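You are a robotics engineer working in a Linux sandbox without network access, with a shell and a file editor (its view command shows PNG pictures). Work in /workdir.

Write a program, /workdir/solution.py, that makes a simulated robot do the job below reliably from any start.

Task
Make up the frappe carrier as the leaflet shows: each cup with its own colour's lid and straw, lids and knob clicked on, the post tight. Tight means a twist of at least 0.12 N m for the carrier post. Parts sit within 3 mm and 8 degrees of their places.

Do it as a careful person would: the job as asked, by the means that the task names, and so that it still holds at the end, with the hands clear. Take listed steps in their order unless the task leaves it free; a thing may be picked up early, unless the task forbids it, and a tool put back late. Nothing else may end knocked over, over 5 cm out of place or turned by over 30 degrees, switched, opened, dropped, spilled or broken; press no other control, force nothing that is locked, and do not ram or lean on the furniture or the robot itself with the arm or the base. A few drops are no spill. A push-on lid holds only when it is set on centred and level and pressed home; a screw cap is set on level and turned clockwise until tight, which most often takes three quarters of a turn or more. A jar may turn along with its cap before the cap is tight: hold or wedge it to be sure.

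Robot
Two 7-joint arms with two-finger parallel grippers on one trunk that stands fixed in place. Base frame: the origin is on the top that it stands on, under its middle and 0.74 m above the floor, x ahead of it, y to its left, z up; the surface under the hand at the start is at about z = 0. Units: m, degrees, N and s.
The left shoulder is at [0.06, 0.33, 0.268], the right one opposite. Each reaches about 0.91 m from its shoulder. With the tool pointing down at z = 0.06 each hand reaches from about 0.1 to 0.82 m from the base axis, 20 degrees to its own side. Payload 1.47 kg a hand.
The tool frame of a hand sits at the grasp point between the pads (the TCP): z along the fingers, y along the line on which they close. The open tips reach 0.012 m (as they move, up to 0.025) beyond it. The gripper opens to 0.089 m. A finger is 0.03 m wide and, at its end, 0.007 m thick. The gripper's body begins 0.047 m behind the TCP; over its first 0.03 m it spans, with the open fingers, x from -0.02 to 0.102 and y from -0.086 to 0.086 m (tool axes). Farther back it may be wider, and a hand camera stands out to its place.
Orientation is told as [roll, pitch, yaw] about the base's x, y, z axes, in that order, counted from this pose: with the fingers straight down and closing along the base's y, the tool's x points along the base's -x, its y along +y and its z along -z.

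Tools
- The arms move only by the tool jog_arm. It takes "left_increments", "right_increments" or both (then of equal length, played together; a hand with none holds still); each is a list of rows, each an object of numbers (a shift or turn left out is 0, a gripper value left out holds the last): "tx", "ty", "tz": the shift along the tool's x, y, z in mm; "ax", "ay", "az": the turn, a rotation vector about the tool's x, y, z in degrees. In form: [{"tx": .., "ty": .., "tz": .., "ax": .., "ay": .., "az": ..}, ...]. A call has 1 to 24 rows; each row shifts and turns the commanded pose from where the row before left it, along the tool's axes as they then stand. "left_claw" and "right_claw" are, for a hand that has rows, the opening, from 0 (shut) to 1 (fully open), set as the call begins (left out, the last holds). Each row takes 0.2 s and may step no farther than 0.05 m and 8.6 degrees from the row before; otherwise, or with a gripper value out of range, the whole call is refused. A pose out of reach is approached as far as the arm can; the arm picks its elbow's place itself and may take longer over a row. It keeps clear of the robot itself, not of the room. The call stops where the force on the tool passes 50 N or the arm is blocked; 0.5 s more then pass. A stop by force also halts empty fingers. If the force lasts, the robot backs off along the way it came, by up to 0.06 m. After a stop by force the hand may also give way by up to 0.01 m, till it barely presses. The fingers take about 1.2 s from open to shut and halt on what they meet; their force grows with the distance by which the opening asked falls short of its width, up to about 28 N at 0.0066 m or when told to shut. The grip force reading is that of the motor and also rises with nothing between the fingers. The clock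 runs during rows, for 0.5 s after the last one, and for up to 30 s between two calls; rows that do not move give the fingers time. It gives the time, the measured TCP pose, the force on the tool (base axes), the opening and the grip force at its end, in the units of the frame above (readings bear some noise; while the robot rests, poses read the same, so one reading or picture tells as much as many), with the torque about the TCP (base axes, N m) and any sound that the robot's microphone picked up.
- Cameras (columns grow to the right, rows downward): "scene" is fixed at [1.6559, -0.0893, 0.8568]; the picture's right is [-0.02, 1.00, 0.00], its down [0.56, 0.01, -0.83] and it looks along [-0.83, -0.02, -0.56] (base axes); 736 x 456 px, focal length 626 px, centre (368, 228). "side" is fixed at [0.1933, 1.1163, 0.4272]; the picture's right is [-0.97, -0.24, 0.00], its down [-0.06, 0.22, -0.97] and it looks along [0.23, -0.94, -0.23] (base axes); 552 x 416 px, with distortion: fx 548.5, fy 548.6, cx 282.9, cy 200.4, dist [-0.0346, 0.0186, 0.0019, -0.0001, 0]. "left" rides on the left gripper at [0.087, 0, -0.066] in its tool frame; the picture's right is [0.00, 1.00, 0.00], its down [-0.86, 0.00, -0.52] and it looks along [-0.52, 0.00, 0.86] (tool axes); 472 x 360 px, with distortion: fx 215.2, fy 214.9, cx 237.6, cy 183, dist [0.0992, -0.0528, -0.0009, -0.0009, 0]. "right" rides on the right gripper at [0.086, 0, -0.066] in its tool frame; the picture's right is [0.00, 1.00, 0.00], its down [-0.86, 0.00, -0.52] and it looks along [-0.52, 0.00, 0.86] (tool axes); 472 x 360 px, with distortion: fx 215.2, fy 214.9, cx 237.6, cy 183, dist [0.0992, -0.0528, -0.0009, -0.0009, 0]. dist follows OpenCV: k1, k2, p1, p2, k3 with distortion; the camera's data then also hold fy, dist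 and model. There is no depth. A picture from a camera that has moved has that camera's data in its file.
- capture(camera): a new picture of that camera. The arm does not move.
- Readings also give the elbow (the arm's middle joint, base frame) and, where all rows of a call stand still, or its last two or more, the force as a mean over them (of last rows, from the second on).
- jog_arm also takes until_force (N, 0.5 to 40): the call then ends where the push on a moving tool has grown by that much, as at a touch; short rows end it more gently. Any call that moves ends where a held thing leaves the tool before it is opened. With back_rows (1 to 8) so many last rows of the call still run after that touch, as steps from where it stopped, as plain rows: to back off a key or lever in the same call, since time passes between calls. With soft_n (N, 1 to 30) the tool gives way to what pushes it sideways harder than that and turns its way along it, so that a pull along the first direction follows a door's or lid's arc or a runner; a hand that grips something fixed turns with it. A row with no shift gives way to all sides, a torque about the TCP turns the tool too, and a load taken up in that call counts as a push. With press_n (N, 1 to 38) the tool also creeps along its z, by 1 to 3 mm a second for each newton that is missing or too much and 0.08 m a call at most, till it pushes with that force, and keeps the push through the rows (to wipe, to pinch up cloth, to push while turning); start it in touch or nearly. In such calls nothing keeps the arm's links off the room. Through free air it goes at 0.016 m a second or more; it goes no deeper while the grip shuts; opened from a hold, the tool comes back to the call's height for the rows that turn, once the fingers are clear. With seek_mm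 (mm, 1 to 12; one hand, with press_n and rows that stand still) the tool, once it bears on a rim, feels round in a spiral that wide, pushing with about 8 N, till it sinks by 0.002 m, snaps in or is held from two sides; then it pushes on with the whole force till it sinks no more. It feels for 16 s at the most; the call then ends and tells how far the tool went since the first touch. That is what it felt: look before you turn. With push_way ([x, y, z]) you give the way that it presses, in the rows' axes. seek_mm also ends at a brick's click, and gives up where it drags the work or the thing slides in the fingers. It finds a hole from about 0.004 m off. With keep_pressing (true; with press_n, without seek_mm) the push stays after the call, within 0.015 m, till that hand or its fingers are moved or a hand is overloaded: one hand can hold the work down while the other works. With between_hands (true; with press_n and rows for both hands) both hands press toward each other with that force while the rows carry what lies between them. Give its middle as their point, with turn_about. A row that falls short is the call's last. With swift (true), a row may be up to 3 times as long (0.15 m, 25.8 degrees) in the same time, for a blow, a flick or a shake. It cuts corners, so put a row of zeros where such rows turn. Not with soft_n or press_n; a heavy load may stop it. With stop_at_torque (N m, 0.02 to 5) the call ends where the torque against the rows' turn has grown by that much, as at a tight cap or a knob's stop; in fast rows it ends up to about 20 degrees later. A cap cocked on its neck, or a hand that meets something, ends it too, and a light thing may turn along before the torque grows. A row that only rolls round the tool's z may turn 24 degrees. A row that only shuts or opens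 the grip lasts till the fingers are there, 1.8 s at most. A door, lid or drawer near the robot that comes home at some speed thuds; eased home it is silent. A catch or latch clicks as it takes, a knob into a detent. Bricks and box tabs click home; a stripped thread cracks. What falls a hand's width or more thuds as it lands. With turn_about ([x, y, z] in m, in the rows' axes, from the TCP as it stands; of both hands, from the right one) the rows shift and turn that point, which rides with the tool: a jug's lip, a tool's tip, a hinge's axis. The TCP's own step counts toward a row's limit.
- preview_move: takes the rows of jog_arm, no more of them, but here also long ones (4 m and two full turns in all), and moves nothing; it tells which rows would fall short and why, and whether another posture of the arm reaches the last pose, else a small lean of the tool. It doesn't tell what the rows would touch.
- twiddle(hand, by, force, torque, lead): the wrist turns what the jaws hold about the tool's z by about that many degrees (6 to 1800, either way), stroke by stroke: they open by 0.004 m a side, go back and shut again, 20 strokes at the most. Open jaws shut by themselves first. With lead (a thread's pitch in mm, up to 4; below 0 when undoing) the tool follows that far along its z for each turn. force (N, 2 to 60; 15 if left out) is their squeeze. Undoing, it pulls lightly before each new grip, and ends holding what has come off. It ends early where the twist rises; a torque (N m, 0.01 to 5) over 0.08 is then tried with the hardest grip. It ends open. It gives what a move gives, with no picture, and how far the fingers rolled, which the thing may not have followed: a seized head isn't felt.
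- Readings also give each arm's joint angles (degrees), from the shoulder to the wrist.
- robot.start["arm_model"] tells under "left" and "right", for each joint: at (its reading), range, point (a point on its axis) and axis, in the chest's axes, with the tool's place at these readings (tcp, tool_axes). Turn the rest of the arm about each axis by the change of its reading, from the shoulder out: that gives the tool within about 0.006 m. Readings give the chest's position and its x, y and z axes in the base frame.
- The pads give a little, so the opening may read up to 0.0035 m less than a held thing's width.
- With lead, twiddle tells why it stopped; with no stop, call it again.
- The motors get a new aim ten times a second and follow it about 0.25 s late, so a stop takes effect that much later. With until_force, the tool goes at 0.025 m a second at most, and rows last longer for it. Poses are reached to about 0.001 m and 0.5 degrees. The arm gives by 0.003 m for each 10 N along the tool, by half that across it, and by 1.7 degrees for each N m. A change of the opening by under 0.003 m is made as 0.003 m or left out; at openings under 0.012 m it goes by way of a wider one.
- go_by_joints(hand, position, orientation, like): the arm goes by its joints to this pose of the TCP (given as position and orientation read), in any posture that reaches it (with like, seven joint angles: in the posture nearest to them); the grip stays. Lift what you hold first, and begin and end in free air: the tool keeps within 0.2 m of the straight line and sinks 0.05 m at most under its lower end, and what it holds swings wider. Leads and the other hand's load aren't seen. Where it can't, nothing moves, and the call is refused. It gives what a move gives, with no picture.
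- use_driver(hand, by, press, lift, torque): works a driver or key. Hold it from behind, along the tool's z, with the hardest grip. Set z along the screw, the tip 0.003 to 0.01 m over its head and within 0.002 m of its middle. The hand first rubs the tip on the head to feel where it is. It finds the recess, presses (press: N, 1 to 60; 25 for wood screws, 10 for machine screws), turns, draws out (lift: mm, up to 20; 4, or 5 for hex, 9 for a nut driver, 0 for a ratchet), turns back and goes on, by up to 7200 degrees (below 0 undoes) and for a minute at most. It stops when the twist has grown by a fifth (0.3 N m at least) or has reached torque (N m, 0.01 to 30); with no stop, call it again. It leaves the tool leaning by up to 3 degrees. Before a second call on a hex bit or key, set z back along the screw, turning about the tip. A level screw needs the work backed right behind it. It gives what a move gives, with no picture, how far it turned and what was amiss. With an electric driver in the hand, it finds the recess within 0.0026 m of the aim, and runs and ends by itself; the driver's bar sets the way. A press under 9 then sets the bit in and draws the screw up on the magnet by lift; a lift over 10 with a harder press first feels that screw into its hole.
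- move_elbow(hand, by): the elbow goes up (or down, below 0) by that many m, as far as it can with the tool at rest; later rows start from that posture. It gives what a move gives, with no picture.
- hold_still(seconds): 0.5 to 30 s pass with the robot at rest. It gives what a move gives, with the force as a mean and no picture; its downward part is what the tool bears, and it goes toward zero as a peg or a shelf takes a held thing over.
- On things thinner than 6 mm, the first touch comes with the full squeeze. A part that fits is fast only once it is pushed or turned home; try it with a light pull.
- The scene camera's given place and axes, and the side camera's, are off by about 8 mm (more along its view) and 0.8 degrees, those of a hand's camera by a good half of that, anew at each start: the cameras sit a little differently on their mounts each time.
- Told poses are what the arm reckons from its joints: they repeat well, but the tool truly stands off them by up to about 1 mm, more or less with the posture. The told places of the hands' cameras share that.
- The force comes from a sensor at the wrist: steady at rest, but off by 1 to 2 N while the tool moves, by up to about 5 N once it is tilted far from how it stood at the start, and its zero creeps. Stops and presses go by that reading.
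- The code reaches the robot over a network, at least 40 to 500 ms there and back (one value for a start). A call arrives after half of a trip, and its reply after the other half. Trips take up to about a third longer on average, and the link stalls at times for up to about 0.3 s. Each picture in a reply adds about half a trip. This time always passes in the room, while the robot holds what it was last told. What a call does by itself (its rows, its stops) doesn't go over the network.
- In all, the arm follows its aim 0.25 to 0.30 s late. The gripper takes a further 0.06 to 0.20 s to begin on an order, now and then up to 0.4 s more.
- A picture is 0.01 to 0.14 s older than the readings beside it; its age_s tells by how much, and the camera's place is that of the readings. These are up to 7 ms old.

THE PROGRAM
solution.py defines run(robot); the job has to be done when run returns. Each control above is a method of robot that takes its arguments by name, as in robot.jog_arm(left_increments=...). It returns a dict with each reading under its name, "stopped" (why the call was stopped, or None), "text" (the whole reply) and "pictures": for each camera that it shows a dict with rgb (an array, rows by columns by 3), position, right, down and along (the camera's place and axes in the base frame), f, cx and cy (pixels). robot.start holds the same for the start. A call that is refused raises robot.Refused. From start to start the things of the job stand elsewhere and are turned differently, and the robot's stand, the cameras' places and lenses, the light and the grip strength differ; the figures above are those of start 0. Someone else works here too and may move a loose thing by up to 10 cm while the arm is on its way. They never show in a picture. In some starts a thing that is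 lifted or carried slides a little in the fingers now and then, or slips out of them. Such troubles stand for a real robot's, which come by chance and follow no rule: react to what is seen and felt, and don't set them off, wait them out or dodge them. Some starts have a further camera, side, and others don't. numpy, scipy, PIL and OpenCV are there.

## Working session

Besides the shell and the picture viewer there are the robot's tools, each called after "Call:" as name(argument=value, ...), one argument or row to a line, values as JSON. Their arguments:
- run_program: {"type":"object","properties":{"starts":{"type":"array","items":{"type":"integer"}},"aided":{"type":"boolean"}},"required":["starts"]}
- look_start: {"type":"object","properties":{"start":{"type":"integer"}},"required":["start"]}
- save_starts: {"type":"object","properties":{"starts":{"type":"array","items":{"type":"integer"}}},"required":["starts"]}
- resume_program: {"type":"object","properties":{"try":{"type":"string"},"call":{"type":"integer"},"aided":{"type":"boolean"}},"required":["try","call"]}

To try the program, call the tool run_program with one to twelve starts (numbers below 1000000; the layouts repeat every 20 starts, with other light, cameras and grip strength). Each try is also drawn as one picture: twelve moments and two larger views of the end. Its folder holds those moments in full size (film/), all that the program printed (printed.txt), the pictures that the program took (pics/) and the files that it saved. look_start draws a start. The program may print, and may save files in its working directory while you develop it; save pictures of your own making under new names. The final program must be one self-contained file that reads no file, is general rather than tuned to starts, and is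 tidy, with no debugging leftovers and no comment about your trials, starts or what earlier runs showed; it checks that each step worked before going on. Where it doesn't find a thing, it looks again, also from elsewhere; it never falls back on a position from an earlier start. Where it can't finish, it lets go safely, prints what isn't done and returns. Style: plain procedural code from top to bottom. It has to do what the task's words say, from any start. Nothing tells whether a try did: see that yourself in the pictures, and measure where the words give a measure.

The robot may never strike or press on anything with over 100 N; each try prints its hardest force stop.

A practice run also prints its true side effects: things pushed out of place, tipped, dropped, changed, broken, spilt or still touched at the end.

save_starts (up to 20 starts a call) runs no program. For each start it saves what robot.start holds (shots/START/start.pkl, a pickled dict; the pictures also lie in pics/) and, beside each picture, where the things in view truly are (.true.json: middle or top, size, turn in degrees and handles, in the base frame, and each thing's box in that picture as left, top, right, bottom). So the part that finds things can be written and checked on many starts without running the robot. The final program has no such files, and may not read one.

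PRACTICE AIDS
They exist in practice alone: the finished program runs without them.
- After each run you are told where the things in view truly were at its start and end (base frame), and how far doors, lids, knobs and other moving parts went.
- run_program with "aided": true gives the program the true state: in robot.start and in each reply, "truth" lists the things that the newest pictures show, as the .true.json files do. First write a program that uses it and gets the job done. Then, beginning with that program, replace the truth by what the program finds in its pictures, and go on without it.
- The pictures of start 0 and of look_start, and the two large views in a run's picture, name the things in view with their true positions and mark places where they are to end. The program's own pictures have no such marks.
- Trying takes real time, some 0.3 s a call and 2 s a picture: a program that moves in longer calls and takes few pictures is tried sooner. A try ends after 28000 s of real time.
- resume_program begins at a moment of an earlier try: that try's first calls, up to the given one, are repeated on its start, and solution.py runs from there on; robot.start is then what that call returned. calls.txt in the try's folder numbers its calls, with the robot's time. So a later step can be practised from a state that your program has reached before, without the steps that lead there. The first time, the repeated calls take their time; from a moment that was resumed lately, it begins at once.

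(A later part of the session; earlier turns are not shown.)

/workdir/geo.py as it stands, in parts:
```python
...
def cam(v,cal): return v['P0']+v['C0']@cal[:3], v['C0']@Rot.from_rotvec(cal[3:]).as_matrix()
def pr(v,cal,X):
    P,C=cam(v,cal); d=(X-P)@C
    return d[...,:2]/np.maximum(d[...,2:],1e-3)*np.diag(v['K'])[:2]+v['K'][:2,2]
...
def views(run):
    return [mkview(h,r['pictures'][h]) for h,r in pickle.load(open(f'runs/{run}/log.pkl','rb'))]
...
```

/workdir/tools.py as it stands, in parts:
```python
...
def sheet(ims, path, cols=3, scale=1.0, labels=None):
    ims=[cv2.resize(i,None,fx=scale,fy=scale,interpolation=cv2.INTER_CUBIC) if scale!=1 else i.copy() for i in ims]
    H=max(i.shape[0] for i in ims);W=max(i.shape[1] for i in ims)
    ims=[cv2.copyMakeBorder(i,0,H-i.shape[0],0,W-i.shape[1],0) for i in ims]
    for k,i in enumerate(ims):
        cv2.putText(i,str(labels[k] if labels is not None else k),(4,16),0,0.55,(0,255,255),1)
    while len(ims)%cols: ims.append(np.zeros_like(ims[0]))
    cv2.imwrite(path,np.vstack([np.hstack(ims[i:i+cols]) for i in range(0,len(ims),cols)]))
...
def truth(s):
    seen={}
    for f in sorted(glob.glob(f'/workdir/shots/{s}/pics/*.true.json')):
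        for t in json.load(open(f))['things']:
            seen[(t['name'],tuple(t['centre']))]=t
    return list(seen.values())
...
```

View /workdir/tmp/a.png

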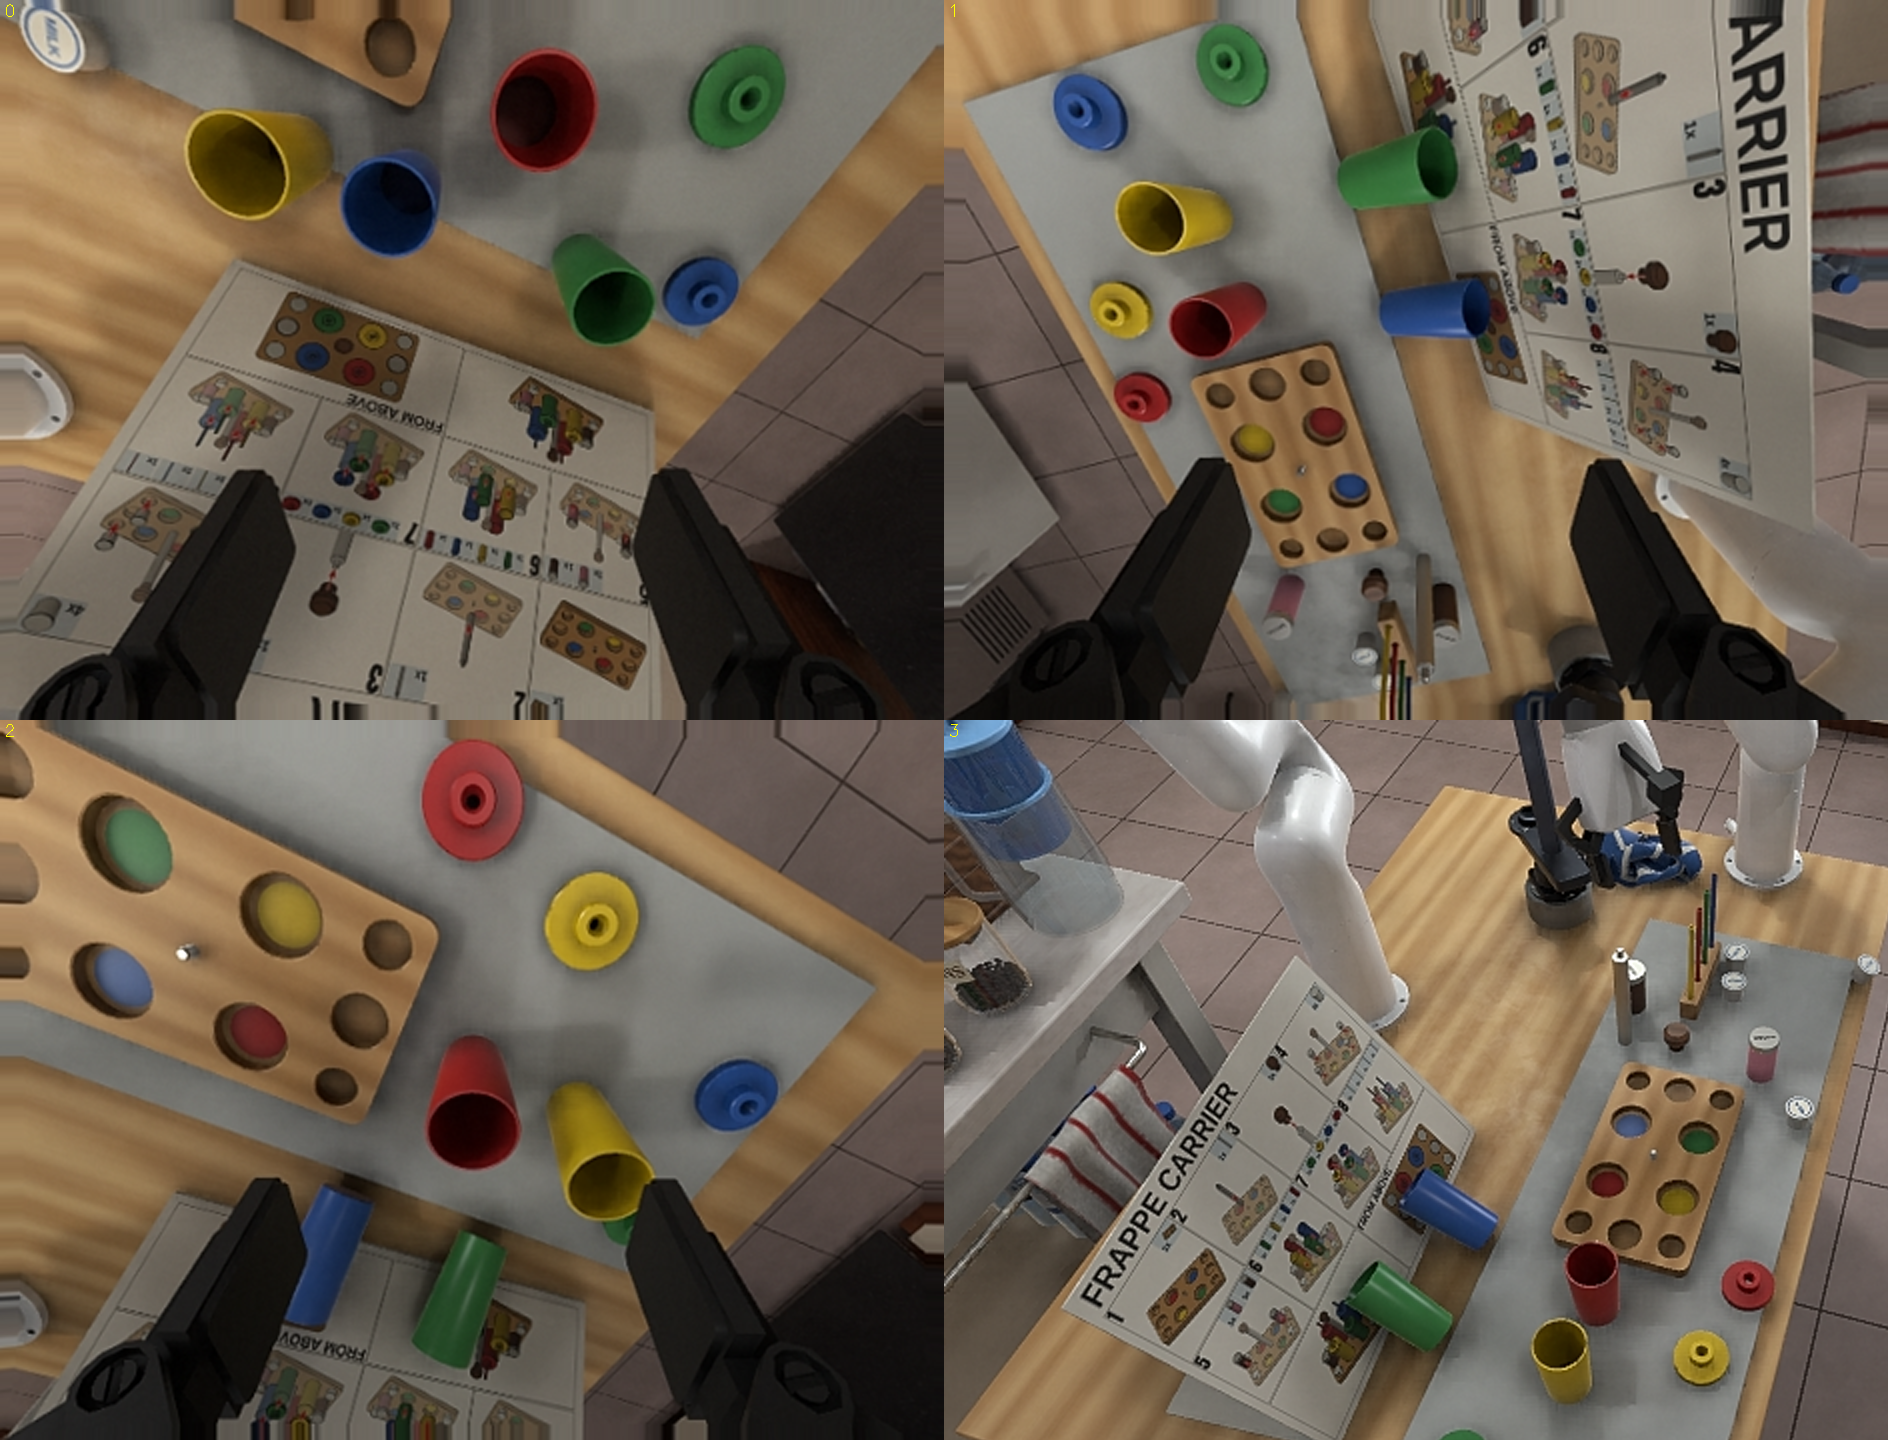

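```bash
cd /workdir && cat > tmp/leaf.py <<'E'
import sys; sys.path.insert(0,'/workdir')
from geo import *
CAL=pickle.load(open('tmp/cal.pkl','rb'))
W=views('006_start13'); cal=CAL['006_start13'][:6]
def P(t,u,s):
    x,y,yaw,z0,w,L,el=t
    R=Rot.from_rotvec([0,0,yaw]).as_matrix()
    u=np.asarray(u,float); s=np.asarray(s,float)
    return np.stack([u,s*np.cos(el),z0+s*np.sin(el)],-1)@R.T+[x,y,0]
obs=[(1,1,0,(274,204)),(3,1,0,(89,236.5)),(10,1,0,(266,204)),(3,-1,0,(293,291)),(1,1,1,(435.5,263.5)),(10,1,1,(177,118.5)),(10,-1,1,(59,294))]
def res(t):
    return np.concatenate([(pr(W[i],cal if i<10 else np.zeros(6),P(t,u*t[4]/2,s*t[5]))-q)*(1 if i<10 else 0.3) for i,u,s,q in obs])
r=least_squares(res,[0.5,-0.4,np.radians(135),0.0,0.42,0.3,0.8]); t=r.x; print(t,np.degrees(t[[2,6]]),r.fun.round(1))
us,ss=np.meshgrid(np.arange(-0.25,0.25,0.0006),np.arange(0.42,-0.03,-0.0006))
ims=[]
for i in (1,10):
    uv=pr(W[i],cal if i<10 else np.zeros(6),P(t,us,ss)).astype(np.float32)
    o=np.clip(cv2.remap(W[i]['raw'],uv[...,0],uv[...,1],2)[...,::-1],0,255).astype(np.uint8).copy()
    for k in range(-4,5): cv2.line(o,(int((k*0.05+0.25)/0.0006),0),(int((k*0.05+0.25)/0.0006),15),(0,0,255))
    for k in range(0,9): cv2.line(o,(0,int((0.42-k*0.05)/0.0006)),(15,int((0.42-k*0.05)/0.0006)),(0,0,255))
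    ims.append(o)
sheet(ims,'tmp/a.png',2)
E
python3 tmp/leaf.py
```

```text
[ 0.5052 -0.409   2.4392  0.0081  0.4121  0.2999  1.0447] [139.755   59.8575] [-1.  -0.7 -1.   0.5 -0.2  1.7 -0.8 -0.3 -0.1  0.4 -1.2  1.3 -0.6  1.9]
```

View /workdir/tmp/a.png

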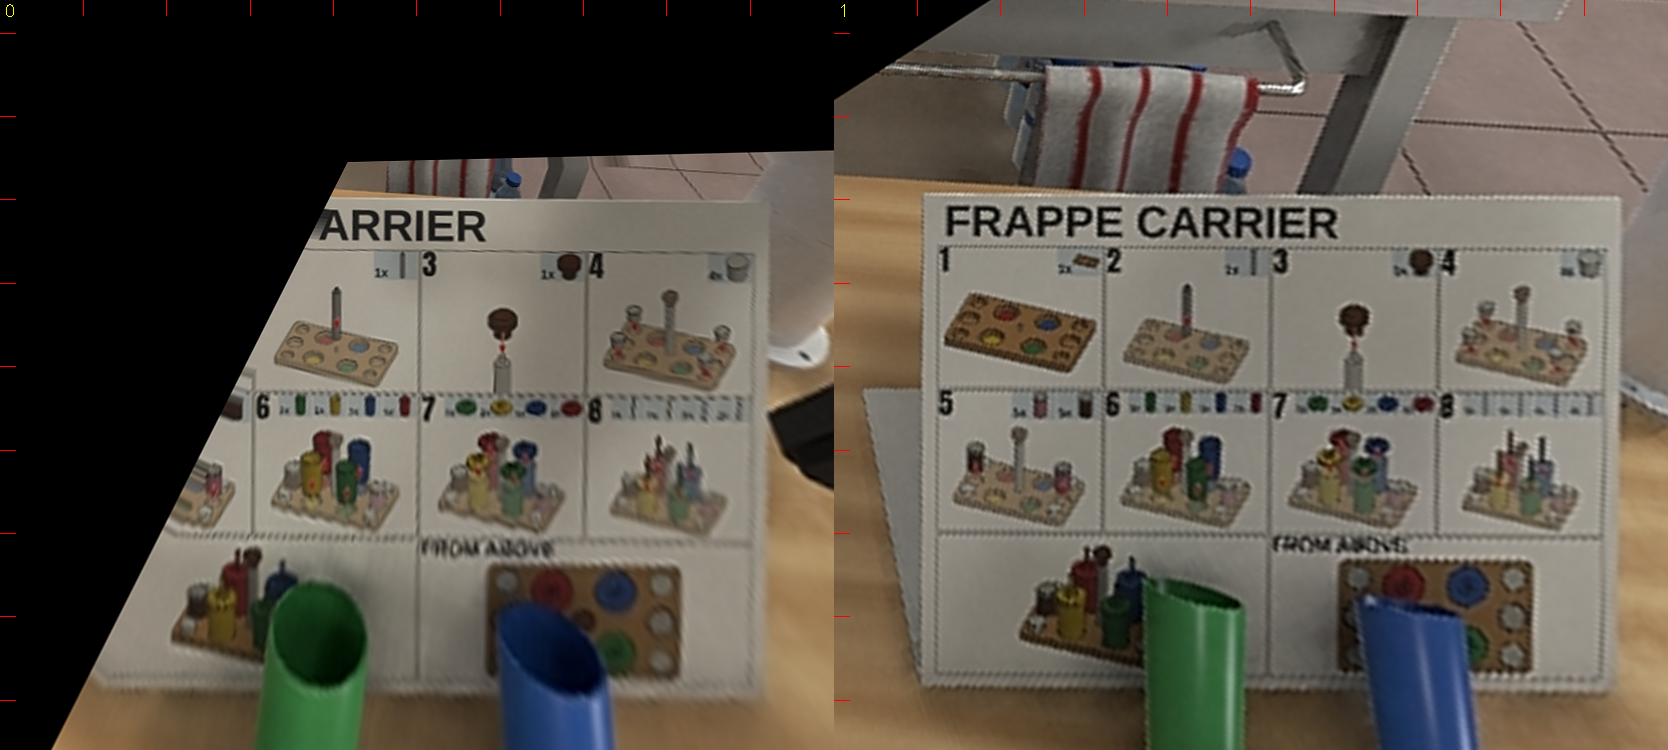

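```bash
cd /workdir
cat > tmp/col.py <<'E'
import sys; sys.path.insert(0,'/workdir')
from geo import *
CAL=pickle.load(open('tmp/cal.pkl','rb'))
D={}
def samp(v,cal,X):
    uv=pr(v,cal,np.atleast_2d(X)); u=np.round(uv).astype(int); ok=(u[:,0]>3)&(u[:,0]<468)&(u[:,1]>3)&(u[:,1]<356); u=u[ok]; u=u[v['ok'][u[:,1],u[:,0]]]
    return v['img'][u[:,1],u[:,0]]
rng=np.random.default_rng(0)
for s in (1,2,4,5,6,7,8,12,13,15,18,19):
    run=f'006_start{s}'; V=views(run)[:10]; th=CAL[run]; cal=th[:6]
    R=Rot.from_rotvec([0,0,th[8]]).as_matrix(); W=lambda x,y,z:np.stack(np.broadcast_arrays(x,y,z),-1)@R.T+[th[6],th[7],0]
    mats=[]
    for v in V:
        m=samp(v,cal,W(rng.uniform(-.43,.43,600),rng.uniform(-.17,-.1,600),0.008)); mats.append(np.median(m,0) if len(m)>30 else np.full(3,np.nan))
    wb=np.nanmedian(mats,0); print(s,wb.round(),np.mean(mats,1).round())
    for v in V:
        P=cam(v,cal)[0]
        def add(n,X): D.setdefault(n,[]).append((samp(v,cal,X)+8)/(wb+8))
        add('mat',W(rng.uniform(-.43,.43,20),rng.uniform(-.17,-.1,20),0.008)); add('table',W(rng.uniform(-.1,.2,10),rng.uniform(.17,.3,10),0.0)); add('floor',W(rng.uniform(-.1,.2,10),rng.uniform(-.4,-.25,10),0.0))
        add('carrier',W(rng.uniform(-.08,.08,6),rng.uniform(-.01,.01,6),0.0275))
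        for n,a,b in (('blue',1,1),('green',1,-1),('red',-1,1),('yellow',-1,-1)): add(n+' dot',W(a*.046,b*.044,0.018))
        for t in truth(s):
            if t['tilt']>3: continue
            c=np.array(t['centre']); u=(P-c)*[1,1,0]; u/=np.linalg.norm(u); h=t['size'][2]; r=t['size'][0]/2
            n=t['name']
            if 'cup' in n or 'straw' in n or 'post' in n or 'knob' in n: add(n,[c+u*r*0.9+[0,0,k*h] for k in (0,0.2)])
            if 'tin' in n and np.hypot(*(P-c)[:2])>0.1: add(n,c+u*r*0.9+[0,0,-0.005])
            if 'tin' in n or 'pot' in n or 'knob' in n: add(n+' top',[c+[0.008*np.cos(k),0.008*np.sin(k),h/2] for k in range(4)])
            if 'pot' in n: add('pot ring',[c+[0.0148*np.cos(k),0.0148*np.sin(k),h/2] for k in range(4)])
for n,x in sorted(D.items()):
    x=np.concatenate(x); hsv=cv2.cvtColor(x[None].astype(np.float32),cv2.COLOR_RGB2HSV)[0]; h=(hsv[:,0]+60)%360-60
    q=lambda a:np.percentile(a,[5,25,50,75,95])
    print(f'{n:24s}{len(x):5d} H',q(h).round(),'S',q(hsv[:,1]).round(2),'V',q(hsv[:,2]).round(2))
E
python3 tmp/col.py 2>/dev/null
```

```text
1 [126. 114. 104.] [117. 110. 131. 133. 110. 116. 131. 111. 113. 110.]
2 [140. 129. 112.] [122. 113. 141. 138. 125. 132. 134. 128. 118. 113.]
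4 [129. 122. 115.] [110. 118. 125. 133. 124. 119. 122. 121. 122. 125.]
5 [138. 117.  97.] [120. 121. 122. 122. 114. 105. 117. 118. 111. 103.]
6 [136. 122. 104.] [126. 122. 118. 129. 116. 127. 120. 122. 112. 114.]
7 [148. 145. 134.] [143. 132. 151. 143. 154. 145. 129. 142. 113. 119.]
8 [158. 153. 146.] [154. 154. 166. 169. 158. 151. 150. 146. 123. 122.]
12 [127. 117. 106.] [116. 118. 114. 106. 125. 128. 105. 119. 112. 118.]
13 [122. 121. 115.] [120. 115. 122. 126. 118. 129. 108. 105. 109. 121.]
15 [132. 126. 120.] [122. 115. 138. 141. 126. 132. 117. 135. 125. 120.]
18 [140. 123. 109.] [122. 132. 143. 127. 134. 120. 124. 111.  99. 116.]
19 [124. 111.  97.] [104. 112. 106. 102. 126. 114. 110. 112. 102. 122.]
blue dot                  108 H [220. 221. 222. 223. 224.] S [0.37 0.5  0.56 0.59 0.63] V [0.81 0.92 1.   1.07 1.25]
blue drinking straw        75 H [ 30. 152. 221. 225. 233.] S [0.14 0.29 0.36 0.41 0.47] V [0.42 0.5  0.56 0.63 0.71]
blue frappe cup            65 H [221. 222. 222. 223. 226.] S [0.43 0.52 0.59 0.61 0.65] V [0.53 0.68 0.79 0.87 1.05]
carrier                   578 H [29. 30. 31. 32. 33.] S [0.36 0.43 0.46 0.48 0.49] V [0.93 1.09 1.15 1.23 1.36]
carrier post              125 H [14. 26. 28. 31. 35.] S [0.03 0.1  0.15 0.28 0.33] V [0.61 0.69 0.74 0.78 0.86]
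carrying knob             135 H [17. 20. 22. 24. 31.] S [0.15 0.32 0.38 0.42 0.5 ] V [0.3  0.37 0.44 0.53 0.78]
carrying knob top         250 H [15. 19. 20. 22. 29.] S [0.22 0.28 0.32 0.35 0.4 ] V [0.64 0.71 0.77 0.81 0.86]
coffee tin                 64 H [ 14.  17.  18.  20. 119.] S [0.08 0.25 0.34 0.4  0.44] V [0.37 0.4  0.44 0.49 0.9 ]
coffee tin top            296 H [ -6.  27.  46. 211. 241.] S [0.01 0.02 0.03 0.06 0.18] V [0.76 0.93 1.11 1.37 1.77]
floor                     570 H [-3.  4.  7. 10. 20.] S [0.07 0.11 0.13 0.14 0.16] V [0.63 0.71 0.78 0.85 0.93]
green dot                 103 H [125. 127. 128. 129. 132.] S [0.28 0.36 0.41 0.44 0.47] V [0.71 0.8  0.86 0.92 1.05]
green drinking straw       93 H [ 26.  55. 103. 114. 123.] S [0.26 0.32 0.36 0.39 0.66] V [0.45 0.5  0.56 0.61 0.72]
green frappe cup           94 H [ 28. 114. 123. 126. 130.] S [0.33 0.4  0.44 0.47 0.51] V [0.44 0.59 0.67 0.77 0.89]
mat                      1609 H [ -0. 153. 197. 214. 242.] S [0.01 0.02 0.03 0.05 0.69] V [0.71 0.91 1.01 1.11 1.22]
milk portion pot top      981 H [ 41.  64. 189. 213. 220.] S [0.01 0.03 0.04 0.07 0.16] V [1.04 1.26 1.4  1.53 1.71]
pot ring                  981 H [ 28. 213. 217. 220. 227.] S [0.03 0.06 0.09 0.11 0.16] V [0.92 1.1  1.22 1.32 1.56]
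red dot                    89 H [-2. -1. -1. -0.  1.] S [0.51 0.58 0.61 0.64 0.65] V [0.78 0.88 0.96 1.02 1.12]
red drinking straw        114 H [ 1.  3.  5. 16. 39.] S [0.5  0.59 0.63 0.68 0.72] V [0.6  0.68 0.74 0.82 0.94]
red frappe cup            156 H [-1. -0.  1.  2.  4.] S [0.57 0.66 0.69 0.71 0.74] V [0.63 0.8  0.91 1.02 1.18]
sugar tin                  63 H [-23. -16. -14. -12.  -5.] S [0.29 0.31 0.33 0.35 0.36] V [0.57 0.76 0.83 0.91 1.01]
sugar tin top             270 H [-10.  26.  48. 211. 237.] S [0.01 0.02 0.03 0.06 0.17] V [0.82 0.99 1.11 1.28 1.69]
table                     697 H [30. 32. 33. 35. 37.] S [0.13 0.37 0.39 0.42 0.47] V [0.8  1.1  1.25 1.36 1.48]
yellow dot                 96 H [46. 47. 48. 49. 50.] S [0.63 0.7  0.73 0.76 0.78] V [1.05 1.14 1.21 1.28 1.35]
yellow drinking straw     117 H [41. 43. 45. 46. 48.] S [0.49 0.61 0.67 0.73 0.77] V [0.75 0.86 0.95 1.05 1.17]
yellow frappe cup         120 H [44. 47. 48. 49. 51.] S [0.58 0.74 0.8  0.82 0.84] V [0.79 0.97 1.1  1.23 1.33]
```

```bash
cd /workdir && cat > tmp/v4.py <<'E'
import sys; sys.path.insert(0,'/workdir')
from geo import *
import json,glob
def crop(v,cal,c,half,sc):
    uv=pr(v,cal,np.array([c]))[0]; M=np.array([[sc,0,half-sc*uv[0]],[0,sc,half-sc*uv[1]]])
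    return cv2.warpAffine(np.clip(v['raw'][:,:,::-1],0,255).astype(np.uint8),M,(2*half,2*half),flags=cv2.INTER_CUBIC)
CAL=pickle.load(open('tmp/cal.pkl','rb')); ims=[]
for s,c,idx in ((5,(0.08,0.141,0.015),(0,8,9,10)),(7,(0.248,-0.09,0.015),(0,1,5,9)),(6,(0.409,0.26,0.018),(0,7,8,9)),(13,(0.25,0.12,0.04),(0,8,9,10))):
    V=views(f'006_start{s}')
    for i in idx: ims.append(crop(V[i],CAL[f'006_start{s}'][:6]*(i<10),c,150,3 if s!=13 else 2))
sheet(ims,'tmp/a.png',4)
print(sorted(glob.glob('runs/005_start0/pics/*.png')))
E
python3 tmp/v4.py
```

```text
['runs/005_start0/pics/000_left.png', 'runs/005_start0/pics/000_right.png', 'runs/005_start0/pics/000_scene.png', 'runs/005_start0/pics/000_side.png', 'runs/005_start0/pics/005_right.png', 'runs/005_start0/pics/010_right.png', 'runs/005_start0/pics/015_right.png', 'runs/005_start0/pics/017_right.png', 'runs/005_start0/pics/020_right.png', 'runs/005_start0/pics/023_right.png', 'runs/005_start0/pics/026_right.png', 'runs/005_start0/pics/028_right.png', 'runs/005_start0/pics/032_right.png', 'runs/005_start0/pics/036_right.png', 'runs/005_start0/pics/041_right.png', 'runs/005_start0/pics/043_right.png', 'runs/005_start0/pics/046_right.png', 'runs/005_start0/pics/049_right.png', 'runs/005_start0/pics/053_right.png', 'runs/005_start0/pics/057_right.png', 'runs/005_start0/pics/062_right.png', 'runs/005_start0/pics/064_right.png', 'runs/005_start0/pics/070_right.png', 'runs/005_start0/pics/075_right.png', 'runs/005_start0/pics/079_right.png', 'runs/005_start0/pics/082_right.png']
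```

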